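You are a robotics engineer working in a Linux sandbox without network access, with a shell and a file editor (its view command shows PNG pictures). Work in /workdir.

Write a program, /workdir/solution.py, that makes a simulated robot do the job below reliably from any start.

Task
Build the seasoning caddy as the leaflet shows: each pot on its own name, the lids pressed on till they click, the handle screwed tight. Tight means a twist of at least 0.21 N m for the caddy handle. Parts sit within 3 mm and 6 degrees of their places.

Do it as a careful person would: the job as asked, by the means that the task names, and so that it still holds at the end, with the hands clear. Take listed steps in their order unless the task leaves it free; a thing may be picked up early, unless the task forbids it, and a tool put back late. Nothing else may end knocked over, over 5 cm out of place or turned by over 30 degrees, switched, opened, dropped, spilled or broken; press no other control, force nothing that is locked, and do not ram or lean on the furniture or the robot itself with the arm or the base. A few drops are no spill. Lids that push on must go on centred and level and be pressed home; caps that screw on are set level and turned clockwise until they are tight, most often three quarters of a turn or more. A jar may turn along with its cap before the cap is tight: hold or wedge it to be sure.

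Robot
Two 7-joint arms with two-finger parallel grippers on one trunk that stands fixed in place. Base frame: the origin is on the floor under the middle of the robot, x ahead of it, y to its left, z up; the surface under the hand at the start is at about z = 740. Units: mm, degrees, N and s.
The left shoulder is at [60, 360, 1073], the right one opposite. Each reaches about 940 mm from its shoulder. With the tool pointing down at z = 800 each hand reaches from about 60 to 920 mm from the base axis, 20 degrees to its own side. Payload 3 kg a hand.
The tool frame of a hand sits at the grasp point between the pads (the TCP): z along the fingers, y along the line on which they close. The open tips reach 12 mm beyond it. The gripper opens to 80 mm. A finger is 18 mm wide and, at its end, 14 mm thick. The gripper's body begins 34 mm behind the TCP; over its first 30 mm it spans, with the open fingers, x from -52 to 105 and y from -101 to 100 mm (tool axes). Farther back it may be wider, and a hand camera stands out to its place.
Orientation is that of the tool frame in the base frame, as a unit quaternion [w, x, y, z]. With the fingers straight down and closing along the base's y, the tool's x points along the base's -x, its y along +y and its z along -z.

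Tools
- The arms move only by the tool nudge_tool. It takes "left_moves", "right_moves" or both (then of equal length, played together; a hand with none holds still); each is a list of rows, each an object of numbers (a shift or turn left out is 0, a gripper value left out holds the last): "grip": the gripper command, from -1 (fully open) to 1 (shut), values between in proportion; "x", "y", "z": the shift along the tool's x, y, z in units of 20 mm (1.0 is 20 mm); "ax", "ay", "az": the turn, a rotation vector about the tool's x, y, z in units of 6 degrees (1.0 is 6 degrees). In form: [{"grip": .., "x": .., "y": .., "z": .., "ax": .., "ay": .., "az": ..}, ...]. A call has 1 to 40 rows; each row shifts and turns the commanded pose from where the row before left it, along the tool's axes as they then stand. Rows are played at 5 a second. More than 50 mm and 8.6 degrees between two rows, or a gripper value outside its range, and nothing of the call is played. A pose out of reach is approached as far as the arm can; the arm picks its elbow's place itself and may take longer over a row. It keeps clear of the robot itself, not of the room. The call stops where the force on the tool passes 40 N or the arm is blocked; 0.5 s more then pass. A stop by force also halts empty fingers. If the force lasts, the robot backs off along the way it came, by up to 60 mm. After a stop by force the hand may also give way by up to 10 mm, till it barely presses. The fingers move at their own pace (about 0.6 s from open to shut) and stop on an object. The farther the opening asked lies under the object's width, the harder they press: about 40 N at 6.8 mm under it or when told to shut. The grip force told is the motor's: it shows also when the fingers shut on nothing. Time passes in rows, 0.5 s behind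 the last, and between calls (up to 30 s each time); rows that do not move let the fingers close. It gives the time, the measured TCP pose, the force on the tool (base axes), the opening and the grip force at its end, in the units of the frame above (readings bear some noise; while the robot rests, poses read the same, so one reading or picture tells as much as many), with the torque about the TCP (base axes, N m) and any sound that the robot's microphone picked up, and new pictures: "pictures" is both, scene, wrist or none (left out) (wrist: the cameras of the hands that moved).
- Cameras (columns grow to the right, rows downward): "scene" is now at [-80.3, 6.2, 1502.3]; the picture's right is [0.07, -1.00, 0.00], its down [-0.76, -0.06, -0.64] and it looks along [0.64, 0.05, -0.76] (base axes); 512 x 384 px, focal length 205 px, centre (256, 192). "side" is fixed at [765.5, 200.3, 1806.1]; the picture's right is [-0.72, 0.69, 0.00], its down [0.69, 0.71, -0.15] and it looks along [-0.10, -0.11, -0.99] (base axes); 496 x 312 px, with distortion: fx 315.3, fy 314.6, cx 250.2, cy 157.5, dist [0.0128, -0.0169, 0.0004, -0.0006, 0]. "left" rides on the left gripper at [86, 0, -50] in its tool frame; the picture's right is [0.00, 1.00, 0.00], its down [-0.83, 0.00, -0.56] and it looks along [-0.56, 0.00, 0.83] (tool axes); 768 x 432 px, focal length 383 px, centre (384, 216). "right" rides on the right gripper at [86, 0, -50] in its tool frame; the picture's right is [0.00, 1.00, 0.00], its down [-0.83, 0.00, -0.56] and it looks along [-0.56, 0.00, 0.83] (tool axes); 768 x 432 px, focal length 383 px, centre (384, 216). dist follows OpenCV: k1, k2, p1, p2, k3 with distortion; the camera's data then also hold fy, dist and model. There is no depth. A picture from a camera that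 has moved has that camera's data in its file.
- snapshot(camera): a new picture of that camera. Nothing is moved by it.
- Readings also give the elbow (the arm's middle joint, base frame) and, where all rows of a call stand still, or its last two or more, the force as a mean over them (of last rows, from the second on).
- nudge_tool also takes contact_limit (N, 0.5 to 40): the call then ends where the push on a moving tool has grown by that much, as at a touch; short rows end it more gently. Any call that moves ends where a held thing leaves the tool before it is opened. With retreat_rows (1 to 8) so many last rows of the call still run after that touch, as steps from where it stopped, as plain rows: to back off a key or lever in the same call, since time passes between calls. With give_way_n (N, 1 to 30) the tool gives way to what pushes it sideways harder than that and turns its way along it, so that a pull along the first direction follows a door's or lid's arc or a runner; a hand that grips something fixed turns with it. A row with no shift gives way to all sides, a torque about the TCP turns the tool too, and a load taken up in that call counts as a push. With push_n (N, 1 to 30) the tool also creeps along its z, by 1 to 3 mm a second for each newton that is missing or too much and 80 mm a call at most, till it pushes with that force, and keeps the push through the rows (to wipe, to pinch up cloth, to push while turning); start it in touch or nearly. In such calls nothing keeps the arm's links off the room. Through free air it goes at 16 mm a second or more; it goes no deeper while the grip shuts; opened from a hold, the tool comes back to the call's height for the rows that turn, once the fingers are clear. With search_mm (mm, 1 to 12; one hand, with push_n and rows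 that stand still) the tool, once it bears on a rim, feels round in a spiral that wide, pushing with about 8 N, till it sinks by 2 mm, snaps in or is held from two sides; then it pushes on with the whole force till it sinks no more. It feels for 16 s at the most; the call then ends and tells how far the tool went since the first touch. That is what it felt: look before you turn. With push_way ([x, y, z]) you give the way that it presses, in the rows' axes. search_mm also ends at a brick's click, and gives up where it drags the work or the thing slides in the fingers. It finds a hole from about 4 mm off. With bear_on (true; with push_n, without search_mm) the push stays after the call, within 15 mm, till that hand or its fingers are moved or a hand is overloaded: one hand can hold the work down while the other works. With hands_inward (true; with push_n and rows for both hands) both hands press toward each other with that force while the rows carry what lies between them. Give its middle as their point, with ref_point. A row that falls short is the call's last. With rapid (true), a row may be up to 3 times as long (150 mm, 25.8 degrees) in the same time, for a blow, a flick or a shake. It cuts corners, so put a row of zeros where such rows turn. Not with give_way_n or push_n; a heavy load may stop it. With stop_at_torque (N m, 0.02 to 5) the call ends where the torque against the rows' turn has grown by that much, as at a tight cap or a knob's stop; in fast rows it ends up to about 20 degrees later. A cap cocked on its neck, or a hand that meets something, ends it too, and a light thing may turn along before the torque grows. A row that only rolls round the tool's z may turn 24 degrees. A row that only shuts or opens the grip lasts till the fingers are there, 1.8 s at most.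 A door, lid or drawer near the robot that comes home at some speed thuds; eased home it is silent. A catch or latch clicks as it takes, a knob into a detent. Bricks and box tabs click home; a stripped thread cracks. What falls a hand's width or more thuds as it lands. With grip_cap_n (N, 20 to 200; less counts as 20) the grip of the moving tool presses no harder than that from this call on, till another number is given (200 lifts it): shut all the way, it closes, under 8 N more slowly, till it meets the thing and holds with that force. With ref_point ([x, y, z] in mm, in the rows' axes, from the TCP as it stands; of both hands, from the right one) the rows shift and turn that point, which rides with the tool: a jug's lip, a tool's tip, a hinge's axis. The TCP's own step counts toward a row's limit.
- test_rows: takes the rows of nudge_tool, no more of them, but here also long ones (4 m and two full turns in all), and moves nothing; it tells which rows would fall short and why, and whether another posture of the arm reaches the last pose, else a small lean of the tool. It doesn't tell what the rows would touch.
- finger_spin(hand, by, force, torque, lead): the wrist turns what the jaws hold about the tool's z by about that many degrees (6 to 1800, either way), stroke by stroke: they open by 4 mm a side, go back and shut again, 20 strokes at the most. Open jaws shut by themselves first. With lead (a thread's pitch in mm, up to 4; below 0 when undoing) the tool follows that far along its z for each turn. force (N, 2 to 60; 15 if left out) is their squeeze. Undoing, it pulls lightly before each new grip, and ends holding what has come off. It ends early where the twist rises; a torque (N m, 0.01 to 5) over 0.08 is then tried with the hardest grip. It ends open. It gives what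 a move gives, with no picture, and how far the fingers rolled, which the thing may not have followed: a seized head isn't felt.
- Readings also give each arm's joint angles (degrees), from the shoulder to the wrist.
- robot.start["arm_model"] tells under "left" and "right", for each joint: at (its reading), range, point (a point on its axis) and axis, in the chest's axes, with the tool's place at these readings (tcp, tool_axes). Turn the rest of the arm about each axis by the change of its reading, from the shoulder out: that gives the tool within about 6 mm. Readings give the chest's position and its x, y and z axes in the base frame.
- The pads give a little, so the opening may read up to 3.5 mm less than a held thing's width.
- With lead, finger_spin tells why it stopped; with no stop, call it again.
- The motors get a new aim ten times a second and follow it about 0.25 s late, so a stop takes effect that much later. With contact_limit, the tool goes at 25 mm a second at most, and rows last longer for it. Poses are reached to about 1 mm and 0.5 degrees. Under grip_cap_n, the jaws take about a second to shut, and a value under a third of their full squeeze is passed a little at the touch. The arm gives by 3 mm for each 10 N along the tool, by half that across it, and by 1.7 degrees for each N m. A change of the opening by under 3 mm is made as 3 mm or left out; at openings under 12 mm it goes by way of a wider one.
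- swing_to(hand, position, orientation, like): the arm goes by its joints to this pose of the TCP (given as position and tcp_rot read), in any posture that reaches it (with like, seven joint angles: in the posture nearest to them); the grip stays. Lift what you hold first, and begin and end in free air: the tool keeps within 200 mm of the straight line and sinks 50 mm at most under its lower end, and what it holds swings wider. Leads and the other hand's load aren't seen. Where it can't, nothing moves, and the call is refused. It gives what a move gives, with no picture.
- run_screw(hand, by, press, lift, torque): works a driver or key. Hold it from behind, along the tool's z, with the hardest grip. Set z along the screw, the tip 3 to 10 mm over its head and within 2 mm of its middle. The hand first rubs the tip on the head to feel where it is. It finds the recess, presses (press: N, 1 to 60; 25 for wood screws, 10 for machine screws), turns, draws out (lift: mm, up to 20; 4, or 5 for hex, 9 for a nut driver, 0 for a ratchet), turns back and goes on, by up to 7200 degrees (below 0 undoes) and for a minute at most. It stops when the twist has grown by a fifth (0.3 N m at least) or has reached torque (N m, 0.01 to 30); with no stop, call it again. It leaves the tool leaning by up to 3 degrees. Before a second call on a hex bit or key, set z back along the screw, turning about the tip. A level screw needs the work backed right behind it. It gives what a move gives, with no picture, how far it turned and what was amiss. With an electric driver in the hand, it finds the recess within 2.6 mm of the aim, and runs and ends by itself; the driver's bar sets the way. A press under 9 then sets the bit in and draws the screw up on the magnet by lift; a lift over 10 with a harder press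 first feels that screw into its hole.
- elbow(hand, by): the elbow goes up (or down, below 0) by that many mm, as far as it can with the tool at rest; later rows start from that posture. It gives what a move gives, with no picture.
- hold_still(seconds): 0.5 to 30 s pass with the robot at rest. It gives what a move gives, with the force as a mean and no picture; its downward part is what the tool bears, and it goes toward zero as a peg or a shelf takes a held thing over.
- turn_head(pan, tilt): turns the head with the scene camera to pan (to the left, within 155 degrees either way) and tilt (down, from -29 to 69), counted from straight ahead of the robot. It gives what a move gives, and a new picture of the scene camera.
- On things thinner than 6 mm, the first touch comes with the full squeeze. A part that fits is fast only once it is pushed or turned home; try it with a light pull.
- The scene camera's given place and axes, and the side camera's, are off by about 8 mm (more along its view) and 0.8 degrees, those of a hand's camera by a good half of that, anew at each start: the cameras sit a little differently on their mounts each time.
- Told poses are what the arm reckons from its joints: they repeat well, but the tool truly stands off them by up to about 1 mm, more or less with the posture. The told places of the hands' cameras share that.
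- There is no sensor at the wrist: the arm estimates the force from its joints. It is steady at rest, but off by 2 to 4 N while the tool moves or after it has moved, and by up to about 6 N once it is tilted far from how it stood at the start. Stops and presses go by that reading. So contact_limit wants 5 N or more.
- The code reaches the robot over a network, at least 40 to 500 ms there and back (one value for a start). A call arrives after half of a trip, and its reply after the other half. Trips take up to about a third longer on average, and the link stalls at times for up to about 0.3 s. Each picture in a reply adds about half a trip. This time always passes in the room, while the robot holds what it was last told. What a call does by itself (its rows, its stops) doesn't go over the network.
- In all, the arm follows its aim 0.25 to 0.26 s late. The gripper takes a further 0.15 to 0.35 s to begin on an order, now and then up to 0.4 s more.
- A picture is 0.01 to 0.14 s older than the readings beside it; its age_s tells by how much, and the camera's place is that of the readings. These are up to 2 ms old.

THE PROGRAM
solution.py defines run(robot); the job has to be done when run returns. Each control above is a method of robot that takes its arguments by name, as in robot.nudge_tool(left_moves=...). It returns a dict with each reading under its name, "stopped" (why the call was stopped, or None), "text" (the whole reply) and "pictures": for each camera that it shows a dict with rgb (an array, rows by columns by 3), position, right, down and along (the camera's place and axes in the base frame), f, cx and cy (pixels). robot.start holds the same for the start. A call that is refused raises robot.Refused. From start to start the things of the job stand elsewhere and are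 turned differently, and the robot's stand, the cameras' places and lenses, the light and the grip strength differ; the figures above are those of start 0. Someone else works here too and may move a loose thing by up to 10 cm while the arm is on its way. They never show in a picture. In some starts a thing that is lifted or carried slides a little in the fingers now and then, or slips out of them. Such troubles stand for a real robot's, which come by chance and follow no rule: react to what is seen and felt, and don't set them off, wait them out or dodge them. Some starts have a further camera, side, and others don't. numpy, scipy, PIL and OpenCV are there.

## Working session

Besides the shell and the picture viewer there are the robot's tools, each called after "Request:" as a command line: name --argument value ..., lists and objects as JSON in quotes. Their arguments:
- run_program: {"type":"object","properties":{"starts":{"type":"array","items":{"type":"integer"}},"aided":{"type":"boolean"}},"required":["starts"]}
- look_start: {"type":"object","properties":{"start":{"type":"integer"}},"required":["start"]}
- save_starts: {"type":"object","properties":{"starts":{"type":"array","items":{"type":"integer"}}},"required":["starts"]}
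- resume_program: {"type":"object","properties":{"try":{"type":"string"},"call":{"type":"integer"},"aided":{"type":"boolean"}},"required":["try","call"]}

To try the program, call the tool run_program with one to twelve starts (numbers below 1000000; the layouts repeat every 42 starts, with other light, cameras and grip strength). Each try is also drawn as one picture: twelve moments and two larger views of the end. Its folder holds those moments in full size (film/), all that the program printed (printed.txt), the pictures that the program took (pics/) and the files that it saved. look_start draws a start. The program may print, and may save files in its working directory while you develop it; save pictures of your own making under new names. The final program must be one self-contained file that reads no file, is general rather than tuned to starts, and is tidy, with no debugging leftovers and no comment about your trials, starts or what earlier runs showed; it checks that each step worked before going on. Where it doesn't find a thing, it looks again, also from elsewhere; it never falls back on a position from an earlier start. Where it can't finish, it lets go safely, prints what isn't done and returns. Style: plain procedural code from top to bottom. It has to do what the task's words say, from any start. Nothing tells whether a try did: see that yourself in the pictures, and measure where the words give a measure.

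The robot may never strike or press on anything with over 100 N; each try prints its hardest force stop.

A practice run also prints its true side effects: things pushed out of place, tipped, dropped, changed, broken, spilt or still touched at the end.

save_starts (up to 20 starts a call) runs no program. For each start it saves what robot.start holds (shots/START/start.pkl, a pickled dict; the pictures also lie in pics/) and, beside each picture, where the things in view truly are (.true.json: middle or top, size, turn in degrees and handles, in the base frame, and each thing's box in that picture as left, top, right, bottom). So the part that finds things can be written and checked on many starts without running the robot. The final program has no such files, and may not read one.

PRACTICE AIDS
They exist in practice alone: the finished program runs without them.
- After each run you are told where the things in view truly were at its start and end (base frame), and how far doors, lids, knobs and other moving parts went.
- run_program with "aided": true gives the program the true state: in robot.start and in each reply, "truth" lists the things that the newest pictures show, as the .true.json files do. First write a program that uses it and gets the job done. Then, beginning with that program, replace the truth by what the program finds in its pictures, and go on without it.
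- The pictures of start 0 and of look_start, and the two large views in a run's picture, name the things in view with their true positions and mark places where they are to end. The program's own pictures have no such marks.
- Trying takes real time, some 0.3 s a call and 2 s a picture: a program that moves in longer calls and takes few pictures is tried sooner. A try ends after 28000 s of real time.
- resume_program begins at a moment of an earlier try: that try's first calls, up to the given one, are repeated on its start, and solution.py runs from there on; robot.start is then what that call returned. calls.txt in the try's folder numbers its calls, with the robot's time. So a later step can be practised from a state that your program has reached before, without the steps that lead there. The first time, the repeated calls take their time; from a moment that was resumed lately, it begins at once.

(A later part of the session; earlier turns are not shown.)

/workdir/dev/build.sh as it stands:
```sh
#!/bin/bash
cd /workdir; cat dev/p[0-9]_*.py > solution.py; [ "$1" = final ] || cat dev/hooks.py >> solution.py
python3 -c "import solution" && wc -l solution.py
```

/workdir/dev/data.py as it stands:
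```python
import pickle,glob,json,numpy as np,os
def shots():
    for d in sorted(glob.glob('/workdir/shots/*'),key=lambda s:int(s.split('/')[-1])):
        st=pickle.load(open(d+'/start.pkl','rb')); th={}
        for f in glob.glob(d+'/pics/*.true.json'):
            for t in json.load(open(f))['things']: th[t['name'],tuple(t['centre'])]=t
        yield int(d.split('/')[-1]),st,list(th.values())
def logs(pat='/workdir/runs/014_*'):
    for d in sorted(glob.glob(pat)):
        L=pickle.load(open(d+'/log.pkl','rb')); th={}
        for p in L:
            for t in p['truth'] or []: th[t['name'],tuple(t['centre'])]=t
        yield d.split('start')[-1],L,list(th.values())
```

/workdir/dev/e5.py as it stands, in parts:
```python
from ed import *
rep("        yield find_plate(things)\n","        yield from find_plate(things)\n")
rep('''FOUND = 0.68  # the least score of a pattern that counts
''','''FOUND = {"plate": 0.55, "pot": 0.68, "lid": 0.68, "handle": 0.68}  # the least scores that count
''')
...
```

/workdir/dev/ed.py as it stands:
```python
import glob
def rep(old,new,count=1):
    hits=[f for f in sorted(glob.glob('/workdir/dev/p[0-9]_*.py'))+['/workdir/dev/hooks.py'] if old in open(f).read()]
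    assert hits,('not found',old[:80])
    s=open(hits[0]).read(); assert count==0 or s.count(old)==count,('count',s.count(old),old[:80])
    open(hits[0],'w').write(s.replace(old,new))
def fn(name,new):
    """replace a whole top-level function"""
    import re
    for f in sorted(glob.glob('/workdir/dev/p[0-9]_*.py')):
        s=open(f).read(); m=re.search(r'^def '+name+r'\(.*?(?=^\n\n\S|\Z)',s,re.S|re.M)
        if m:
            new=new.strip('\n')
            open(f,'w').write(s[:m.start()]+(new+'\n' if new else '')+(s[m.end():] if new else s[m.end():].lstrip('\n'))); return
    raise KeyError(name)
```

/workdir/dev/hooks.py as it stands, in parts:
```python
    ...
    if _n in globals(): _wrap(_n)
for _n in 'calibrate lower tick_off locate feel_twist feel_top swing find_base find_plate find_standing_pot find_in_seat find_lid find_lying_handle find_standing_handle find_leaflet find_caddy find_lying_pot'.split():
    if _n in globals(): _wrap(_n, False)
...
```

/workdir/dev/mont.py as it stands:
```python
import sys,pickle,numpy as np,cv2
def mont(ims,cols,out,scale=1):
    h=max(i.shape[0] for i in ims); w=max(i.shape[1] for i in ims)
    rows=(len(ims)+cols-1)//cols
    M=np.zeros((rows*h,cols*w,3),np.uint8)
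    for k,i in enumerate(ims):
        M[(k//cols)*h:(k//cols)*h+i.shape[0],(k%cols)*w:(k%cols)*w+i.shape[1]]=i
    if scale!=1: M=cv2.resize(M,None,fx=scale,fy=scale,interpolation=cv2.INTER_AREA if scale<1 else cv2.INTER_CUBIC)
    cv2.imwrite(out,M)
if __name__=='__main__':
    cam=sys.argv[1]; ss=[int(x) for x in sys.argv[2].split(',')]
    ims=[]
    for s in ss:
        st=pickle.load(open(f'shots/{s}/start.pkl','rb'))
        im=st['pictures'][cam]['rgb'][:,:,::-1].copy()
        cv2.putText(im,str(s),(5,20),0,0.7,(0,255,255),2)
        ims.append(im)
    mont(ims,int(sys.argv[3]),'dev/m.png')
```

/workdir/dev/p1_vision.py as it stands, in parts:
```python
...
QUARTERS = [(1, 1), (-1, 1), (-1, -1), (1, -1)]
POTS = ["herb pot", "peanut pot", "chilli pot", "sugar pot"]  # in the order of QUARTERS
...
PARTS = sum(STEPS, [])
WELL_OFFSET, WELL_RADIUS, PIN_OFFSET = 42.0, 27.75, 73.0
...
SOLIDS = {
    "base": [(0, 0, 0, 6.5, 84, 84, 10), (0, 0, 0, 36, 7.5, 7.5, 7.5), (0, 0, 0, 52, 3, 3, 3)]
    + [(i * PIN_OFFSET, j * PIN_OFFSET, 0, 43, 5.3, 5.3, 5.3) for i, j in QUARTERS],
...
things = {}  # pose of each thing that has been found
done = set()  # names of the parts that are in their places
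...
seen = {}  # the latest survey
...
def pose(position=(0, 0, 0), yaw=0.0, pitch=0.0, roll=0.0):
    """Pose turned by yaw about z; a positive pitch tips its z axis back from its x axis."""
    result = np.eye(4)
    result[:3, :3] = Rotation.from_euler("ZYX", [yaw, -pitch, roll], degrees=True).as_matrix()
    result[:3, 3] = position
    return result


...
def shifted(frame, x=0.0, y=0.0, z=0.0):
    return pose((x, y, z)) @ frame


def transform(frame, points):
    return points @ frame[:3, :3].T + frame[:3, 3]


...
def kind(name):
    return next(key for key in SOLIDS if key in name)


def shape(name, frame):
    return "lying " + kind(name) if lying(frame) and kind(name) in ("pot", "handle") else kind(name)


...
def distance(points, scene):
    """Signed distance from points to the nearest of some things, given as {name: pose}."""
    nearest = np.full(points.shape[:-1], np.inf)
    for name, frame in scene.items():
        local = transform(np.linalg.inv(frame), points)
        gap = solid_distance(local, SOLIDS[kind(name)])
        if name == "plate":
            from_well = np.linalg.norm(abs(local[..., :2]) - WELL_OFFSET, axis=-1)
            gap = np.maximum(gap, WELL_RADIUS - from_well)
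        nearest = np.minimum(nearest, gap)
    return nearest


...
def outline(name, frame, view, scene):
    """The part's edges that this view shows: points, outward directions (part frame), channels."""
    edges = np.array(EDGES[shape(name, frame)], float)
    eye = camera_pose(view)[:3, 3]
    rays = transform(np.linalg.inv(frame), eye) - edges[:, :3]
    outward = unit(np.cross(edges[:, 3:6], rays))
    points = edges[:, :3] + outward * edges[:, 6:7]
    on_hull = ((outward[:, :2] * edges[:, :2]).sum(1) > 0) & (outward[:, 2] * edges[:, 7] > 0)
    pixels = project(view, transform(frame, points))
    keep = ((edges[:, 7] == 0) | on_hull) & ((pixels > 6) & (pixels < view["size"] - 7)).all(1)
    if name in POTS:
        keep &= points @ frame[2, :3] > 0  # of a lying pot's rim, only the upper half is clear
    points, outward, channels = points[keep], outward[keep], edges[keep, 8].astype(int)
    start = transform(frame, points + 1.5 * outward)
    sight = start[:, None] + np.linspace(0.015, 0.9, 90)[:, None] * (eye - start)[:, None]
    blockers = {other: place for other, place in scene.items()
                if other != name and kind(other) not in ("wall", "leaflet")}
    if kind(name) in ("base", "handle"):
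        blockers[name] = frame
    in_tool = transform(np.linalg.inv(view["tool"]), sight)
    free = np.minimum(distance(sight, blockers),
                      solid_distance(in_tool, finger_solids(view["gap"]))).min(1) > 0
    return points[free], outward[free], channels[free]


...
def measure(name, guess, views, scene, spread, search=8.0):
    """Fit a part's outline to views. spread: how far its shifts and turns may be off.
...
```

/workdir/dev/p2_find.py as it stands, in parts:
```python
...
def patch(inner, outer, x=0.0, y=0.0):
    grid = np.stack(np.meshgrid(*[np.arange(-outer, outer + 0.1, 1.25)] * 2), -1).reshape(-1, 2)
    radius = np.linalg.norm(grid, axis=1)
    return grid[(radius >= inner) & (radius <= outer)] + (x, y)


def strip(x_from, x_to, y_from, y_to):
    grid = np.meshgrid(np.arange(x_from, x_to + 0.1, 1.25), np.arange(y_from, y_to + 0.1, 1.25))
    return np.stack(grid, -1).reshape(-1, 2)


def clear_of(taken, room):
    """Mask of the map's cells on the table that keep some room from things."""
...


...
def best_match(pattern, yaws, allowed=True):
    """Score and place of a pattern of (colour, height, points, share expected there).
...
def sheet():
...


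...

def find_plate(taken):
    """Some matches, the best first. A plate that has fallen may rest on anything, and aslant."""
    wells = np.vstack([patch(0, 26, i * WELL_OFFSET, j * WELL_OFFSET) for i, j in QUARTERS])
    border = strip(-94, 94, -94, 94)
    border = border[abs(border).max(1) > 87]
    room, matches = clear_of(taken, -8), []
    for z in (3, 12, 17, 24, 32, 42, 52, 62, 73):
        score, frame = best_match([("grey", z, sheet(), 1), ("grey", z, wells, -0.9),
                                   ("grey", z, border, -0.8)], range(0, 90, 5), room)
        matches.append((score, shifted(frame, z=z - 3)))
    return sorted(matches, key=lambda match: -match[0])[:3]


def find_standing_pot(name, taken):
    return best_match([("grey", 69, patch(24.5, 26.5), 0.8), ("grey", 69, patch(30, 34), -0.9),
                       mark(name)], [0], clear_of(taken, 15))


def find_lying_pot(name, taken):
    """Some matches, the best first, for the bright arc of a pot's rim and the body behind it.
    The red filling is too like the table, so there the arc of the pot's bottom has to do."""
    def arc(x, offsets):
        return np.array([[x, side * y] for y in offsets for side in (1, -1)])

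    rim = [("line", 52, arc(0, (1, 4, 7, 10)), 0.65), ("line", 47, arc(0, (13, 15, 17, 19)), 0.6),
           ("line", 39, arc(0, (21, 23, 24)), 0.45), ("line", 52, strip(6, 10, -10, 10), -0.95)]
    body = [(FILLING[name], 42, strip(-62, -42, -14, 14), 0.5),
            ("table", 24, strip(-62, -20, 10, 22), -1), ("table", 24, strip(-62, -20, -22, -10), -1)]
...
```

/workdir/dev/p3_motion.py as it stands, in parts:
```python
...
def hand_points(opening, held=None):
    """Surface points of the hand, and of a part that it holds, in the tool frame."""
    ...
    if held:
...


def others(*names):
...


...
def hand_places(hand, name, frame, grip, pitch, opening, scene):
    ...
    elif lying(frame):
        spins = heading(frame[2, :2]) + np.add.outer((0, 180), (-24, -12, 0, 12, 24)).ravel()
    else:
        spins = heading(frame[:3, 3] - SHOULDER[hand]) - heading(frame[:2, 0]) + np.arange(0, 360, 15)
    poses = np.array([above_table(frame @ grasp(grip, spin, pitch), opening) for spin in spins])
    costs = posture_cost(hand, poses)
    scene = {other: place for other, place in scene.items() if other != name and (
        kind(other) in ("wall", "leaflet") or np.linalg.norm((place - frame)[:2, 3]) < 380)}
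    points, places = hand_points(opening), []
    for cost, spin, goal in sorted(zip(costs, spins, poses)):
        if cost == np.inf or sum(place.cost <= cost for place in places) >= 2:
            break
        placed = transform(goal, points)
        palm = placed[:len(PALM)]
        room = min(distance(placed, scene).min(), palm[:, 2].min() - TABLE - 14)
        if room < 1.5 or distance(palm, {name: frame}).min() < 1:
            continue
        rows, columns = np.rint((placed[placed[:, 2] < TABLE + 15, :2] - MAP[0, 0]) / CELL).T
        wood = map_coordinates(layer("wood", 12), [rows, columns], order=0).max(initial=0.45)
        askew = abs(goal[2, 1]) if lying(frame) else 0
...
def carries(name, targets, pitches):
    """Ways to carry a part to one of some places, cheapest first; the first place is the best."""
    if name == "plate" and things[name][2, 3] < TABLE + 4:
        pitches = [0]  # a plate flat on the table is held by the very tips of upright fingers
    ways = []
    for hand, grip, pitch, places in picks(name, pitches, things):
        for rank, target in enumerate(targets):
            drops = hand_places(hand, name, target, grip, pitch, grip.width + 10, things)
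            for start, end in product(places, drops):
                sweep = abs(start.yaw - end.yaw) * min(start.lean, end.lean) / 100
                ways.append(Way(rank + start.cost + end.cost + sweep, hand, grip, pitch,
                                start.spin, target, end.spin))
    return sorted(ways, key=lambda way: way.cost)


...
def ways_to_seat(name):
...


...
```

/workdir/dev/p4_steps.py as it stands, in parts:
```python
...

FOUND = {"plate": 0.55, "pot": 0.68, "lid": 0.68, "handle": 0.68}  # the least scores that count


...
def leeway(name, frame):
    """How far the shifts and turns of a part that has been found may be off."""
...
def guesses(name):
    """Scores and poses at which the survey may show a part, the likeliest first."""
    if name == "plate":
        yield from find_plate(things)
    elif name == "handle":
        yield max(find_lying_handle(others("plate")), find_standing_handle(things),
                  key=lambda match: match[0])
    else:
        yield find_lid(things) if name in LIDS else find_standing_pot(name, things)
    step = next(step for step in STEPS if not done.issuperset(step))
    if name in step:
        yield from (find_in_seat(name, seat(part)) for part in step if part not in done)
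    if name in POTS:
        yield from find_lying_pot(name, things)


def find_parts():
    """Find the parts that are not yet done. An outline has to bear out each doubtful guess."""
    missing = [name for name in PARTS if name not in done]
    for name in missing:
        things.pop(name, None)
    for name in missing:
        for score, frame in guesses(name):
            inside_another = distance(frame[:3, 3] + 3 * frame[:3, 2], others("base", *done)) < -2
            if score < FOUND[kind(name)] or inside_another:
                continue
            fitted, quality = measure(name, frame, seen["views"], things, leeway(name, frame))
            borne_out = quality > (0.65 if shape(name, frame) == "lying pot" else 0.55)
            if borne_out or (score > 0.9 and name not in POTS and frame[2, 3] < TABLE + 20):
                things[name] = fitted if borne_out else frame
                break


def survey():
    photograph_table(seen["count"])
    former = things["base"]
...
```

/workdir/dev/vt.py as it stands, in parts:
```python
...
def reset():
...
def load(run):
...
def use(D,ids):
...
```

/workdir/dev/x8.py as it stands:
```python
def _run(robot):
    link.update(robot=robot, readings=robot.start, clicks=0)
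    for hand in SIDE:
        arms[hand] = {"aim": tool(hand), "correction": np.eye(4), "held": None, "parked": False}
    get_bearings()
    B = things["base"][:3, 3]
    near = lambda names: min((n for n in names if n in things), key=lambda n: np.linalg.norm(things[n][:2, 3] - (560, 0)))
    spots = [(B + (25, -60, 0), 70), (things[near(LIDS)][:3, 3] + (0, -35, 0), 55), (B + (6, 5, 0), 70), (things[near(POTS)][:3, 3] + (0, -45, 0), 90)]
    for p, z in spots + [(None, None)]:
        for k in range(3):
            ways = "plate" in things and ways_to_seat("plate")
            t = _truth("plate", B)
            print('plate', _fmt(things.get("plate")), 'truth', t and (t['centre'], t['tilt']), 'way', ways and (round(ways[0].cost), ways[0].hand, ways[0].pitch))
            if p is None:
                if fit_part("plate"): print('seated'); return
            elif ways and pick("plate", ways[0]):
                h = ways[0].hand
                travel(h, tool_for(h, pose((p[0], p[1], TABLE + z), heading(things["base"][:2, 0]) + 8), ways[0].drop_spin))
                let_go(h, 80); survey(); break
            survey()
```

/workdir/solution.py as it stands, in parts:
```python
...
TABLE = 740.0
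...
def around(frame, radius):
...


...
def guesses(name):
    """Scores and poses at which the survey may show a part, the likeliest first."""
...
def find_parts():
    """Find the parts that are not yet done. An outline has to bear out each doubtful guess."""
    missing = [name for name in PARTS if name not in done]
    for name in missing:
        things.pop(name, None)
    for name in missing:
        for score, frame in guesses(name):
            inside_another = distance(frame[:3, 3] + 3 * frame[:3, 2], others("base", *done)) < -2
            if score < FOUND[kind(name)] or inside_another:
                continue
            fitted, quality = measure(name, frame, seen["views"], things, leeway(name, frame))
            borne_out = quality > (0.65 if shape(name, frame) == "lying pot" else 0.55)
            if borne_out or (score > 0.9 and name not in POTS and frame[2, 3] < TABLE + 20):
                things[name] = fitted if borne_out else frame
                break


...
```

View /workdir/dev/m.png

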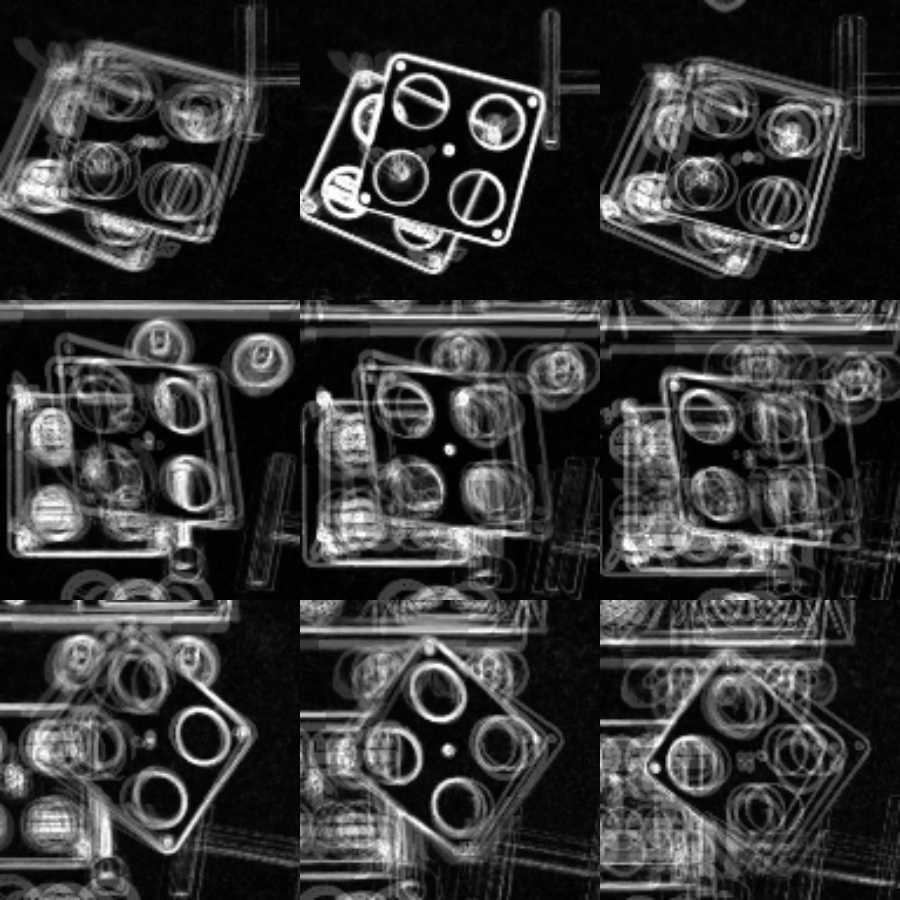

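```bash
cd /workdir/dev; cat > e7.py <<'E'
from ed import *
fn('find_plate','''
def find_plate(taken):
    wells = np.vstack([patch(0, 26, i * WELL_OFFSET, j * WELL_OFFSET) for i, j in QUARTERS])
    border = strip(-94, 94, -94, 94)
    border = border[abs(border).max(1) > 87]
    matches = []
    for z in (3, 12, 17):
        score, frame = best_match([("grey", z, sheet(), 1), ("grey", z, wells, -1),
                                   ("grey", z, border, -1)], range(0, 90, 5), clear_of(taken, 40))
        matches.append((score, shifted(frame, z=z - 3)))
    return max(matches, key=lambda match: match[0])


def find_fallen_plate(taken):
    """Some matches, the best first, for a plate that rests on anything, level or aslant: its
    middle hole between four bare ribs."""
    ribs = np.vstack([strip(-60, 60, -6, 6), strip(-6, 6, -60, 60)])
    ribs = ribs[np.linalg.norm(ribs, axis=1) > 11]
    rims = np.vstack([patch(24, 31, i * WELL_OFFSET, j * WELL_OFFSET) for i, j in QUARTERS])
    room, matches = clear_of(taken, -25), []
    for z in range(5, 80, 5):
        score, frame = best_match([("edge", z, patch(0, 4), 0.8), ("edge", z, ribs, -0.9),
                                   ("edge", z, patch(9, 20), -0.9), ("edge", z, rims, 0.35),
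                                   ("grey", z, ribs, 1)], range(0, 90, 6), room)
        matches.append((score, shifted(frame, z=z - 3)))
    return sorted(matches, key=lambda match: -match[0])[:5]
''')
rep("        yield from find_plate(things)\n","        yield find_plate(things)\n")
rep('''    if name in POTS:
        yield from find_lying_pot(name, things)
''','''    if name == "plate":
        yield from find_fallen_plate(things)
    elif name in POTS:
        yield from find_lying_pot(name, things)
''')
rep('''FOUND = {"plate": 0.55, "pot": 0.68, "lid": 0.68, "handle": 0.68}  # the least scores that count
''','''FOUND = 0.68  # the least score of a pattern that counts
''')
rep("FOUND[kind(name)]","FOUND")
rep("find_base find_plate ","find_base find_plate find_fallen_plate ")
E
python3 e7.py; cat > t15.py <<'E'
exec(open('/workdir/dev/vt.py').read())
for run in sys.argv[1:]:
  D=load(run); V_=D['views']; n=len(V_)
  for i in (n-24,n-16):
    reset(); use(D,range(i,i+8)); things.update(V_[i]['things']); [things.pop(n,None) for n in PARTS]
    t=[t for j in range(i,i+8) for t in V_[j]['truth'] if 'well' in t['name']][0]; t0=time.time(); o=''
    for sc,T in find_fallen_plate(things):
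        F,q=measure('plate',T,seen['views'],things,leeway('plate',T))
        o+=' [%.2f z%d e%.0f q%.2f e%.0f]'%(sc,T[2,3]-737,np.linalg.norm(T[:3,3]-t['centre']),q,np.linalg.norm(F[:3,3]-t['centre']))
    print(run,o,round(time.time()-t0))
E
python3 t15.py 033_start36 033_start20 031_start62
```

```text
033_start36  [1.04 z10 e2 q0.99 e1] [1.03 z15 e4 q0.99 e1] [1.03 z5 e6 q0.99 e1] [0.89 z20 e11 q0.99 e1] [0.87 z60 e73 q0.14 e75] 15
033_start36  [1.03 z10 e2 q0.97 e1] [1.03 z15 e4 q0.97 e1] [1.02 z5 e6 q0.97 e1] [0.88 z65 e87 q0.18 e83] [0.88 z55 e70 q0.15 e69] 14
033_start20  [1.00 z30 e4 q0.88 e3] [0.99 z35 e3 q0.88 e3] [0.97 z25 e9 q0.88 e3] [0.89 z10 e68 q0.47 e69] [0.89 z40 e34 q0.19 e23] 15
033_start20  [1.00 z30 e4 q0.85 e3] [0.98 z35 e3 q0.85 e3] [0.92 z25 e9 q0.85 e3] [0.88 z40 e31 q0.19 e35] [0.87 z45 e40 q0.21 e48] 15
031_start62  [1.03 z30 e4 q0.90 e4] [1.03 z25 e9 q0.90 e4] [1.02 z35 e3 q0.90 e4] [0.98 z20 e15 q0.90 e4] [0.92 z5 e147 q0.60 e149] 15
031_start62  [1.03 z30 e4 q0.86 e4] [1.02 z25 e9 q0.86 e4] [1.02 z35 e3 q0.86 e4] [0.92 z5 e147 q0.60 e150] [0.91 z20 e14 q0.86 e4] 14
```

```bash
cd /workdir/dev; cat > e8.py <<'E'
from ed import *
rep('''    room, matches = clear_of(taken, -25), []
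''','''    room, off_base, matches = clear_of(taken, -25), ~around(taken["base"], 20), []
''')
rep('''("grey", z, ribs, 1)], range(0, 90, 6), room)''','''("grey", z, ribs, 1)], range(0, 90, 6), room & (off_base | (z > 30)))''')
rep("        for score, frame in guesses(name):\n","        for rank, (score, frame) in enumerate(guesses(name)):\n")
rep("if borne_out or (score > 0.9 and name not in POTS and frame[2, 3] < TABLE + 20):","if borne_out or (rank == 0 and score > 0.85 and name not in POTS):")
E
python3 e8.py; sed -i 's/range(3):\n            ways/range(2):/; s/for k in range(3):/for k in range(2):/' x8.py; cd ..; dev/build.sh; cat dev/x8.py >> solution.py
```

```text
1548 solution.py
```

Request:
run_program --starts '[36,20]' --aided true

```text
start 36: the program ran to its end; ended at 494 s after 245 calls; force stops 0; side effects: none; picture: runs/034_start36/film.png
truly, at the start (base frame, mm): caddy base middle [531.0, 8.0, 766.0], turned -114.0 degrees; caddy well plate middle [630.0, -220.0, 755.0], turned -90.0 degrees; chilli seasoning pot middle [655.0, 378.0, 775.0], turned -68.0 degrees; sugar seasoning pot middle [874.0, 308.0, 775.0], turned -37.0 degrees; peanut seasoning pot middle [722.0, 239.0, 775.0], turned -94.0 degrees; herb seasoning pot middle [483.0, 195.0, 775.0], turned 58.0 degrees; seasoning pot lid middle [748.0, -21.0, 754.0], turned 124.0 degrees; seasoning pot lid middle [615.0, 226.0, 754.0], turned 59.0 degrees; seasoning pot lid middle [757.0, -368.0, 754.0], turned 162.0 degrees; seasoning pot lid middle [777.0, -229.0, 754.0], turned 40.0 degrees; caddy handle middle [543.0, -374.0, 754.0], turned 23.0 degrees; wooden plate rest middle [630.0, -220.0, 747.0], turned -90.0 degrees; wooden peg stand middle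 [620.0, -355.0, 751.0], turned -90.0 degrees
truly, at the end (base frame, mm): caddy base middle [531.0, 8.0, 766.0], turned -114.0 degrees; caddy well plate middle [555.0, -52.0, 752.0], turned -105.0 degrees; chilli seasoning pot middle [655.0, 378.0, 775.0], turned -68.0 degrees; sugar seasoning pot middle [874.0, 308.0, 775.0], turned -37.0 degrees; peanut seasoning pot middle [722.0, 239.0, 775.0], turned -94.0 degrees; herb seasoning pot middle [483.0, 195.0, 775.0], turned 58.0 degrees; seasoning pot lid middle [748.0, -21.0, 754.0], turned 124.0 degrees; seasoning pot lid middle [615.0, 226.0, 754.0], turned 59.0 degrees; seasoning pot lid middle [757.0, -368.0, 754.0], turned 162.0 degrees; seasoning pot lid middle [777.0, -229.0, 754.0], turned 40.0 degrees; caddy handle middle [543.0, -374.0, 754.0], turned 23.0 degrees; wooden peg stand middle [620.0, -355.0, 751.0], turned -90.0 degrees; wooden plate rest middle [631.0, -219.0, 747.0], turned -89.0 degrees
plate <[ 630.2 -219.5  753.8] y0.1 t0.3> truth ([630.0, -220.0, 755.0], 0) way (12, 'right', -6)
plate <[554.7 -52.1 751.1] y74.5 t1.8> truth ([555.0, -52.0, 752.0], 2) way []
plate <[555.  -52.4 750.5] y74.5 t1.8> truth ([555.0, -52.0, 752.0], 2) way []
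plate <[554.7 -52.1 751.3] y74.5 t1.9> truth ([555.0, -52.0, 752.0], 2) way []
plate <[554.7 -52.2 751.2] y74.5 t1.8> truth ([555.0, -52.0, 752.0], 2) way []
plate <[555.  -52.2 750.8] y74.5 t1.7> truth ([555.0, -52.0, 752.0], 2) way []
plate <[554.8 -52.2 751. ] y74.6 t1.9> truth ([555.0, -52.0, 752.0], 2) way []
plate <[554.7 -52.2 751.3] y74.5 t1.8> truth ([555.0, -52.0, 752.0], 2) way []
plate <[555.  -52.2 750.8] y74.5 t1.8> truth ([555.0, -52.0, 752.0], 2) way []
cpu 203 views 90 time 493.8 done 0 elbow 234 surveys 10

start 20: the program ran to its end; ended at 412 s after 237 calls; force stops 0; side effects: none; picture: runs/034_start20/film.png
truly, at the start (base frame, mm): caddy base middle [670.0, 80.0, 766.0], turned -90.0 degrees; caddy well plate middle [815.0, -266.0, 741.0], turned 10.0 degrees; chilli seasoning pot middle [848.0, 369.0, 775.0], turned -102.0 degrees; sugar seasoning pot middle [604.0, 296.0, 775.0], turned -114.0 degrees; peanut seasoning pot middle [498.0, 27.0, 775.0], turned -65.0 degrees; herb seasoning pot middle [718.0, 258.0, 775.0], turned 30.0 degrees; seasoning pot lid middle [690.0, 341.0, 754.0], turned 84.0 degrees; seasoning pot lid middle [479.0, 139.0, 754.0], turned 47.0 degrees; seasoning pot lid middle [790.0, -100.0, 754.0], turned 19.0 degrees; seasoning pot lid middle [801.0, 7.0, 754.0], turned -164.0 degrees; caddy handle middle [612.0, -17.0, 754.0], turned -89.0 degrees; wooden plate rest middle [607.0, -174.0, 747.0], turned -100.0 degrees; wooden peg stand middle [620.0, -305.0, 751.0], turned -90.0 degrees
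truly, at the end (base frame, mm): caddy base middle [670.0, 80.0, 766.0], turned -90.0 degrees; caddy well plate middle [511.0, -41.0, 785.0], turned 107.0 degrees; chilli seasoning pot middle [848.0, 369.0, 775.0], turned -102.0 degrees; sugar seasoning pot middle [604.0, 296.0, 775.0], turned -114.0 degrees; peanut seasoning pot middle [497.0, 29.0, 775.0], turned -65.0 degrees; herb seasoning pot middle [718.0, 258.0, 775.0], turned 30.0 degrees; seasoning pot lid middle [690.0, 341.0, 754.0], turned 84.0 degrees; seasoning pot lid middle [479.0, 139.0, 754.0], turned 47.0 degrees; seasoning pot lid middle [790.0, -100.0, 754.0], turned 19.0 degrees; seasoning pot lid middle [801.0, 7.0, 754.0], turned -164.0 degrees; caddy handle middle [612.0, -17.0, 754.0], turned -89.0 degrees; wooden peg stand middle [620.0, -305.0, 751.0], turned -90.0 degrees; wooden plate rest middle [612.0, -185.0, 747.0], turned -98.0 degrees
plate <[ 813.6 -265.6  739.3] y10.4 t0.0> truth ([815.0, -266.0, 741.0], 0) way (4, 'right', 0)
plate <[ 813.7 -267.5  739.2] y10.3 t0.1> truth ([815.0, -268.0, 741.0], 0) way (4, 'right', 0)
plate <[ 777.9 -226.1  738.9] y19.3 t0.1> truth ([778.0, -226.0, 741.0], 0) way (2, 'right', 0)
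plate <[671.3  89.  790.2] y10.2 t6.4> truth ([672.0, 89.0, 793.0], 6) way (7, 'left', 0)
plate None truth ([511.0, -41.0, 785.0], 31) way False
plate <[668.8  79.4 745.6] y-90.1 t2.4> truth ([511.0, -41.0, 785.0], 31) way []
cpu 121 views 72 time 411.7 done 0 elbow 190 surveys 7 104 slip plate [ 814. -267.  829.] 169 slip plate [ 758. -206.  842.] 169 thud
```

```bash
cd /workdir/dev; grep -v ELBOW ../runs/034_start20/trace.txt | awk '$1>=92 && $1<=106 || $1>=158 && $1<=170' | cut -c1-190 | grep -v "q0.[0-3]" | head -40; grep "find_fallen\|measure  plate" ../runs/034_start20/trace.txt | tail -14 | head -8 | cut -c1-250
```

```text
    95     . r 22  {'contact_limit': 7} [ 814.  -266.7  762.8] F [-0.1, 0.0, -1.8] M 0.09 gap 80.0 0.0  
    98     . r 11  {'contact_limit': 5} [ 814.3 -267.4  751.8] F [0.2, -1.1, -0.3] M 0.16 gap 79.9 0.1 touch 
   101     . r 1 1.0  [ 814.  -266.9  752.7] F [-0.3, 0.1, -1.6] M 0.09 gap 64.1 30.6  
   102   inhand truth-model (tool axes) [-0.7 -0.1 -2.3] tilt 0
   102   measure HELD plate #17 q0.84 step [-0.4 -0.9  0.8  0.6  0.1 -0.1] at [ 813.3 -267.5  765.5] tilt 0.1 truth-est [0.7 0.5 1.5] tilt 0
   102   measure HELD plate #17 q0.83 step [-0.4 -1.   4.8  0.6  0.1 -0.1] at [ 813.3 -267.5  765.5] tilt 0.1 truth-est [0.7 0.5 1.5] tilt 0
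   102  < pick = True
   104    . r 3   [ 814.4 -267.1  829.3] F [-1.0, -0.9, -0.7] M 0.12 gap 14.2 0.0 stopped in row 3 (right hand): the held thing left the tool; the commanded pose is now the measured one 
   106    . r 1 -1.0  [ 814.1 -267.2  829.4] F [-1.2, -1.0, -1.1] M 0.15 gap 79.6 0.1  
   159     . r 22  {'contact_limit': 7} [ 813.6 -268.1  762.1] F [-0.8, -0.8, -0.1] M 0.2 gap 79.6 0.0  
   162     . r 11  {'contact_limit': 5} [ 813.8 -268.   751.4] F [-1.0, -0.4, 3.4] M 0.22 gap 79.6 0.0  
   164     . r 1 1.0  [ 814.1 -268.2  751.4] F [0.3, -0.2, 1.1] M 0.19 gap 64.6 31.2  
   165   inhand truth-model (tool axes) [-1.  -0.3 -1. ] tilt 0
   165   measure HELD plate #27 q0.78 step [-1.  -0.4 -0.2  0.2 -0.1  0. ] at [ 812.5 -268.7  763.8] tilt 0.1 truth-est [ 1.5 -0.3  1.2] tilt 0
   165   measure HELD plate #27 q0.74 step [-0.9 -0.4  3.8  0.2 -0.   0. ] at [ 812.6 -268.8  763.8] tilt 0.2 truth-est [ 1.4 -0.2  1.2] tilt 0
   165   measure HELD plate #27 q0.51 step [ 0.6 -0.3  6.2  0.5 -0.6  0.3] at [ 814.  -268.4  762.2] tilt 0.6 truth-est [-0.  -0.6  2.8] tilt 0
   165  < pick = True
   169    . r 7   [ 758.  -206.1  842.1] F [-0.9, 0.4, -0.4] M 0.15 gap 0.0 15.1 stopped in row 4 (right hand): the held thing left the tool; the commanded pose is now the measured one {'hea
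   170    . r 1 -1.0  [ 757.9 -205.8  842. ] F [0.3, -0.6, -0.1] M 0.12 gap 80.0 0.0  
   151    measure  plate #26 q1.00 step [-0.2 -0.5 -0.3  0.   0.   0.1] at [ 813.6 -268.1  740.5] tilt 0.0 truth-est [1.4 0.1 0.5] tilt 0
   195   measure  plate #28 q0.98 step [-0.  -1.2 -1.1 -0.  -0.1 -0.7] at [ 777.9 -226.1  740.4] tilt 0.1 truth-est [0.1 0.1 0.6] tilt 0
   213    measure  plate #36 q1.00 step [-0.6 -0.3  0.1  0.   0.1 -0. ] at [ 777.5 -226.6  740.4] tilt 0.0 truth-est [0.5 0.6 0.6] tilt 0
   261   measure  plate #38 q0.49 step [-8.3  3.7 11.1 -0.2 -3.6  9.1] at [671.2  88.4 788.6] tilt 3.6 truth-est [0.8 0.6 4.4] tilt 6
   261   < find_fallen_plate {} = ((1.02 <[670.  90. 792.] y18.0 t0.0>) (1.02 <[672.5  90.  787. ] y12.0 t0.0>) (0.89 <[662.5  35.  797. ] y66.0 t0.0>) (0.87 <[870.   12.5 772. ] y30.0 t0.0>) (0.87 <[867.5  12.5 767. ] y24.0 t0.0>))
   261   measure  plate #38 q0.98 step [ 0.9 -1.3 -1.8 -6.3  1.6 -7.7] at [671.3  89.2 791.7] tilt 6.4 truth-est [ 0.7 -0.2  1.3] tilt 6
   286    measure  plate #46 q0.98 step [-0.5  0.   0.5  0.  -0.  -0.1] at [670.8  89.2 792.2] tilt 6.4 truth-est [ 1.2 -0.2  0.8] tilt 6
   333   measure  plate #48 q0.39 step [  0.4  -1.4 -21.3  -7.5  -0.4   1.1] at [666.3  77.1 756.2] tilt 7.5 truth-est [-155.3 -118.1   28.8] tilt 31
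```

```bash
cd /workdir/dev; cat > sl.py <<'E'
import glob,re,sys,collections
C=collections.Counter(); 
for f in sorted(glob.glob('/workdir/runs/*/trace.txt')):
    if f.split('/')[3][:3]<(sys.argv[1] if len(sys.argv)>1 else '0'): continue
    o=[]; cur=None; z=None
    for l in open(f):
        m=re.search(r'> pick (\w+ ?\w*) ',l)
        if m: cur=m.group(1); cur='pot' if 'pot' in cur else cur.split()[0]; z=None
        m=re.search(r'^\s*(\d+).*\. [lr] 1 1.0 .*?\[ ?\S+ +\S+ +(\S+) ?\] F',l)
        if m and cur and z is None:
            z=float(m.group(2)); t0=int(m.group(1)); k=cur+('F' if cur=='plate' and z<756 else ''); C[k]+=1; o.append(k[0]+('F' if 'F' in k else '').replace('p','P') if cur!='plate' else 'W'+k[5:])
        if 'left the tool' in l and o:
            m=re.search(r'^\s*(\d+).*?\[ ?\S+ +\S+ +(\S+) ?\] F',l); C[k+' slip']+=1; o[-1]+='!(%ds,+%.0f)'%(int(m.group(1))-t0,float(m.group(2))-z)
    if o: print(f.split('/')[3],' '.join(o))
print(dict(C))
E
python3 sl.py
```

```text
017_start2 WF p p p p l l l
017_start23 W WF W WF!(0s,+0) WF!(15s,+38)
017_start36 W p p p p l l l l h h h
017_start7 WF p p p p l l l l l
021_start2 WF p p!(4s,+92) p p
021_start23 W p p p p l l l l h h
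021_start36 W p p p p!(7s,+91)
021_start7 W p p p p l l l l h h h
023_start0 W p p p!(3s,+31) p p l l l l h h
023_start20 WF!(6s,+123) W p p p!(5s,+92) p
023_start23 W p p p p l l l l h h
023_start29 h W p p p p l l l l h h h
028_start0 W p!(6s,+93) p p p p l l!(4s,+116) l l l h h
028_start15 WF p!(5s,+91) p p p p!(3s,+94) p p l l l l l l l l l l l l l
028_start20 WF p p p!(4s,+93) p
028_start9 WF p p p p p l l l l h h
030_start13 W p p p p p p p p
030_start5 WF p p p p p p
031_start44 WF p p p p l l l h l h!(4s,+32) h h h
031_start57 WF p p p p p l l l l l h h
031_start62 WF!(7s,+123)
031_start65 WF p p p p l l l l h h
031_start71 h WF p p p p l l l l h h
031_start75 WF p p p p l l l
033_start20 WF
033_start36 WF
034_start20 WF!(3s,+77) WF!(5s,+91) WF W
034_start36 WF
{'plateF': 23, 'pot': 101, 'lid': 74, 'plate': 13, 'plateF slip': 6, 'handle': 32, 'pot slip': 8, 'lid slip': 1, 'handle slip': 1}
```

```bash
cd /workdir/dev; cat > e9.py <<'E'
from ed import *
fn('find_parts','''
def find_parts():
    """Find the parts that are not yet done. An outline has to bear out each doubtful guess."""
    missing = [name for name in PARTS if name not in done]
    for name in missing:
        things.pop(name, None)
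    for name in missing:
        for rank, (score, frame) in enumerate(guesses(name)):
            if score < FOUND:
                continue
            fitted, quality = measure(name, frame, seen["views"], things, leeway(name, frame))
            if quality > (0.65 if shape(name, frame) == "lying pot" else 0.55):
                frame = fitted
            elif rank or score < 0.85 or name in POTS:
                continue
            if distance(transform(frame, np.array([0, 0, 6])), others(*done)) > -4:
                things[name] = frame
                break
''')
rep('''"base": [(0, 0, 0, 6.5, 84, 84, 10)''','''"base": [(0, 0, 0, 4.5, 84, 84, 10)''')
rep('''    points, places = hand_points(opening), []
''','''    points, places = hand_points(opening), []
    if name == "plate":
        points = points[points[:, 2] < 1]  # the tips go into the wells only as far as they can
''')
rep('''    if name == "plate" and things[name][2, 3] < TABLE + 4:
        pitches = [0]  # a plate flat on the table is held by the very tips of upright fingers
''','''    if name == "plate" and things[name][2, 3] < TABLE + 12:
        pitches = [0]  # a plate that lies flat on something is held by the very tips of the fingers
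''')
E
python3 e9.py; cat > t15.py <<'E'
exec(open('/workdir/dev/vt.py').read())
for a in sys.argv[1:]:
    run,i=a.split(':'); i=int(i); D=load(run); V_=D['views']; i%=len(V_)
    reset(); use(D,range(i,i+8)); things.update(V_[i]['things']); [things.pop(n,None) for n in PARTS]
    t=[t for j in range(i,i+8) for t in V_[j]['truth'] if 'well' in t['name']][0]; t0=time.time(); o=''
    for sc,T in find_fallen_plate(things):
        F,q=measure('plate',T,seen['views'],things,leeway('plate',T))
        o+=' [%.2f z%d e%.0f q%.2f e%.0f]'%(sc,T[2,3]-737,np.linalg.norm(T[:3,3]-t['centre']),q,np.linalg.norm(F[:3,3]-t['centre']))
    print(run,t['tilt'],o,round(time.time()-t0))
    find_parts(); w='plate' in things and ways_to_seat('plate'); print([n for n in PARTS if n not in things],w and (round(w[0].cost),w[0].hand,w[0].pitch))
E
python3 t15.py 034_start20:-24 034_start20:-16 034_start36:-16 033_start36:-16 033_start20:-16 031_start62:-16
```

```text
034_start20 31  [0.87 z30 e361 q0.22 e365] [0.86 z25 e472 q0.17 e474] [0.86 z40 e366 q0.23 e364] [0.86 z20 e477 q0.17 e484] [0.86 z35 e363 q0.22 e365] 15
['plate', 'peanut pot', 'handle'] False
034_start20 31  [0.87 z40 e366 q0.27 e367] [0.87 z65 e501 q0.20 e509] [0.87 z35 e366 q0.22 e366] [0.87 z30 e361 q0.22 e363] [0.86 z75 e488 q0.19 e497] 12
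['plate', 'peanut pot', 'handle'] False
034_start36 2  [1.04 z15 e0 q0.99 e1] [1.03 z10 e5 q0.99 e1] [1.00 z20 e6 q0.99 e1] [0.89 z5 e11 q0.99 e1] [0.88 z60 e67 q0.13 e71] 14
[] (23, 'right', 0)
033_start36 0  [1.03 z10 e2 q0.97 e1] [1.03 z15 e4 q0.97 e1] [1.02 z5 e6 q0.97 e1] [0.88 z65 e87 q0.18 e83] [0.88 z55 e70 q0.15 e69] 13
[] (20, 'left', 0)
033_start20 21  [1.00 z30 e4 q0.85 e3] [0.98 z35 e3 q0.85 e3] [0.92 z25 e9 q0.85 e3] [0.88 z40 e31 q0.19 e35] [0.87 z45 e40 q0.21 e48] 15
['handle'] (20, 'right', 0)
031_start62 12  [1.03 z30 e4 q0.86 e4] [1.02 z25 e9 q0.86 e4] [1.02 z35 e3 q0.86 e4] [0.91 z20 e14 q0.86 e4] [0.90 z40 e10 q0.86 e4] 15
[] (12, 'right', 0)
```

```bash
cd /workdir/dev; cat > e10.py <<'E'
from ed import *
rep('''def find_fallen_plate(taken):''','''def find_fallen_plate(taken, base):''')
rep('''clear_of(taken, -25), ~around(taken["base"], 20), []''','''clear_of(taken, 50), ~around(base, 20), []''')
rep('''find_fallen_plate(things)''','''find_fallen_plate(others("base"), things["base"])''')
E
python3 e10.py; sed -i 's/find_fallen_plate(things)/find_fallen_plate(others("base"),things["base"])/' t15.py; python3 t15.py 034_start20:-24 034_start20:-16
```

```text
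034_start20 31  [0.84 z5 e170 q0.23 e168] [0.84 z10 e168 q0.22 e172] [0.83 z45 e4 q0.24 e12] [0.83 z35 e200 q0.68 e203] [0.82 z40 e8 q0.24 e12] 14
['plate', 'peanut pot', 'handle'] False
034_start20 31  [0.85 z5 e172 q0.23 e173] [0.85 z10 e168 q0.23 e173] [0.84 z45 e4 q0.24 e11] [0.83 z40 e8 q0.24 e16] [0.81 z50 e4 q0.24 e11] 14
['plate', 'peanut pot', 'handle'] False
```

```bash
cd /workdir/dev; cat > e11.py <<'E'
from ed import *
rep('''("grey", z, ribs, 1)], range(0, 90, 6), room & (off_base | (z > 30)))
        matches.append((score, shifted(frame, z=z - 3)))
    return sorted(matches, key=lambda match: -match[0])[:5]
''','''("grey", z, ribs, 1)], range(0, 90, 6), room & (off_base | (z > 30)))
        matches.append((score, shifted(frame, z=z - 3)))
    best = sorted(matches, key=lambda match: -match[0])[:5]
    return best + [(score, frame @ pose(yaw=yaw, pitch=25) @ pose(yaw=-yaw))
                   for score, frame in best if frame[2, 3] > TABLE + 25 for yaw in range(0, 360, 60)]
''')
E
python3 e11.py; python3 t15.py 034_start20:-24 034_start20:-16 | sed 's/\[0.[0-9]* z[0-9]* e[0-9]* q0.[0-4][0-9] e[0-9]*\]/./g'
```

```text
034_start20 31  . . . [0.83 z35 e200 q0.68 e203] . . [0.83 z45 e4 q0.77 e3] [0.83 z45 e4 q0.77 e3] . . . . . . . . . . [0.82 z40 e8 q0.77 e3] [0.82 z40 e8 q0.76 e3] . . . 33
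['peanut pot', 'handle'] (34, 'left', 0)
034_start20 31  . . . . . [0.84 z45 e4 q0.80 e3] [0.84 z45 e4 q0.80 e3] [0.84 z45 e4 q0.79 e3] . . . . [0.83 z40 e8 q0.80 e3] [0.83 z40 e8 q0.79 e3] . . . . [0.81 z50 e4 q0.80 e3] [0.81 z50 e4 q0.80 e3] . . . 26
['peanut pot', 'handle'] (34, 'left', 0)
```

```bash
cd /workdir; dev/build.sh; cat dev/x8.py >> solution.py
```

```text
1554 solution.py
```

Request:
run_program --starts '[36,23]' --aided true

```text
start 36: the program ran to its end; ended at 476 s after 260 calls; force stops 0; side effects: none; picture: runs/035_start36/film.png
truly, at the start (base frame, mm): caddy base middle [531.0, 8.0, 766.0], turned -114.0 degrees; caddy well plate middle [630.0, -220.0, 755.0], turned -90.0 degrees; chilli seasoning pot middle [655.0, 378.0, 775.0], turned -68.0 degrees; sugar seasoning pot middle [874.0, 308.0, 775.0], turned -37.0 degrees; peanut seasoning pot middle [722.0, 239.0, 775.0], turned -94.0 degrees; herb seasoning pot middle [483.0, 195.0, 775.0], turned 58.0 degrees; seasoning pot lid middle [748.0, -21.0, 754.0], turned 124.0 degrees; seasoning pot lid middle [615.0, 226.0, 754.0], turned 59.0 degrees; seasoning pot lid middle [757.0, -368.0, 754.0], turned 162.0 degrees; seasoning pot lid middle [777.0, -229.0, 754.0], turned 40.0 degrees; caddy handle middle [543.0, -374.0, 754.0], turned 23.0 degrees; wooden plate rest middle [630.0, -220.0, 747.0], turned -90.0 degrees; wooden peg stand middle [620.0, -355.0, 751.0], turned -90.0 degrees
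truly, at the end (base frame, mm): caddy base middle [531.0, 8.0, 766.0], turned -114.0 degrees; caddy well plate middle [532.0, 8.0, 777.0], turned -114.0 degrees; chilli seasoning pot middle [655.0, 378.0, 775.0], turned -68.0 degrees; sugar seasoning pot middle [874.0, 308.0, 775.0], turned -37.0 degrees; peanut seasoning pot middle [722.0, 239.0, 775.0], turned -94.0 degrees; herb seasoning pot middle [485.0, 216.0, 775.0], turned 51.0 degrees; seasoning pot lid middle [748.0, -21.0, 754.0], turned 124.0 degrees; seasoning pot lid middle [615.0, 226.0, 754.0], turned 59.0 degrees; seasoning pot lid middle [757.0, -368.0, 754.0], turned 162.0 degrees; seasoning pot lid middle [777.0, -229.0, 754.0], turned 40.0 degrees; caddy handle middle [543.0, -374.0, 754.0], turned 23.0 degrees; wooden plate rest middle [630.0, -219.0, 747.0], turned -90.0 degrees; wooden peg stand middle [620.0, -355.0, 751.0], turned -90.0 degrees; caddy leaflet middle [941.0, 19.0, 873.0], turned -90.0 degrees
plate <[ 630.6 -219.4  754. ] y0.0 t0.3> truth ([630.0, -220.0, 755.0], 0) way (12, 'right', -6)
plate <[555.5 -50.3 751. ] y73.5 t1.8> truth ([555.0, -50.0, 752.0], 2) way (22, 'right', 0)
plate <[585.5 -51.8 777.1] y63.2 t19.2> truth ([585.0, -52.0, 778.0], 19) way (23, 'right', 0)
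plate <[539.8   5.9 791.8] y-105.6 t6.5> truth ([540.0, 6.0, 793.0], 6) way (11, 'right', 0)
plate <[475.2 131.6 789.9] y66.3 t30.4> truth ([474.0, 131.0, 791.0], 30) way (41, 'left', 0)
plate <[447.5 131.  780.2] y80.8 t24.9> truth ([447.0, 131.0, 781.0], 25) way (34, 'left', 0)
seated
cpu 115 views 69 time 475.4 done 1 elbow 233 surveys 6 182 slip plate [608. -51. 845.]

start 23: the program ran to its end; ended at 472 s after 238 calls; force stops 0; side effects: none; picture: runs/035_start23/film.png
truly, at the start (base frame, mm): caddy base middle [801.0, 42.0, 766.0], turned -84.0 degrees; caddy well plate middle [684.0, -168.0, 755.0], turned -89.0 degrees; chilli seasoning pot middle [607.0, 78.0, 775.0], turned -10.0 degrees; sugar seasoning pot middle [757.0, 261.0, 775.0], turned 80.0 degrees; peanut seasoning pot middle [716.0, 437.0, 775.0], turned 157.0 degrees; herb seasoning pot middle [640.0, 180.0, 775.0], turned 88.0 degrees; seasoning pot lid middle [511.0, 29.0, 754.0], turned 148.0 degrees; seasoning pot lid middle [831.0, 362.0, 754.0], turned -48.0 degrees; seasoning pot lid middle [607.0, -22.0, 754.0], turned -22.0 degrees; seasoning pot lid middle [848.0, -231.0, 754.0], turned 159.0 degrees; caddy handle middle [799.0, -276.0, 754.0], turned 94.0 degrees; wooden plate rest middle [684.0, -168.0, 747.0], turned -89.0 degrees; wooden peg stand middle [715.0, -350.0, 751.0], turned -71.0 degrees
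truly, at the end (base frame, mm): caddy base middle [801.0, 42.0, 766.0], turned -84.0 degrees; caddy well plate middle [818.0, -76.0, 769.0], turned -85.0 degrees; chilli seasoning pot middle [607.0, 78.0, 775.0], turned -10.0 degrees; sugar seasoning pot middle [757.0, 261.0, 775.0], turned 80.0 degrees; peanut seasoning pot middle [716.0, 437.0, 775.0], turned 157.0 degrees; herb seasoning pot middle [640.0, 180.0, 775.0], turned 88.0 degrees; seasoning pot lid middle [511.0, 29.0, 754.0], turned 148.0 degrees; seasoning pot lid middle [831.0, 362.0, 754.0], turned -48.0 degrees; seasoning pot lid middle [607.0, -22.0, 754.0], turned -22.0 degrees; seasoning pot lid middle [848.0, -231.0, 754.0], turned 159.0 degrees; caddy handle middle [799.0, -276.0, 754.0], turned 94.0 degrees; wooden peg stand middle [715.0, -350.0, 751.0], turned -71.0 degrees
plate <[ 685.3 -166.9  752.9] y0.5 t0.1> truth ([684.0, -168.0, 755.0], 0) way (42, 'left', 12)
plate <[819.6 -75.5 766.9] y5.4 t18.0> truth ([818.0, -76.0, 769.0], 18) way []
plate <[819.8 -74.9 766.3] y5.8 t18.5> truth ([818.0, -76.0, 769.0], 18) way []
plate <[819.6 -74.8 766.4] y5.8 t18.3> truth ([818.0, -76.0, 769.0], 18) way []
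plate <[819.3 -74.7 766.4] y5.7 t18.4> truth ([818.0, -76.0, 769.0], 18) way []
plate <[819.8 -74.9 766. ] y5.8 t18.5> truth ([818.0, -76.0, 769.0], 18) way []
plate <[819.7 -74.6 766.1] y5.7 t18.3> truth ([818.0, -76.0, 769.0], 18) way []
plate <[819.6 -74.6 766.5] y5.7 t18.4> truth ([818.0, -76.0, 769.0], 18) way []
plate <[819.7 -74.8 766.2] y5.8 t18.5> truth ([818.0, -76.0, 769.0], 18) way []
cpu 212 views 90 time 472.3 done 0 elbow 189 surveys 10
```

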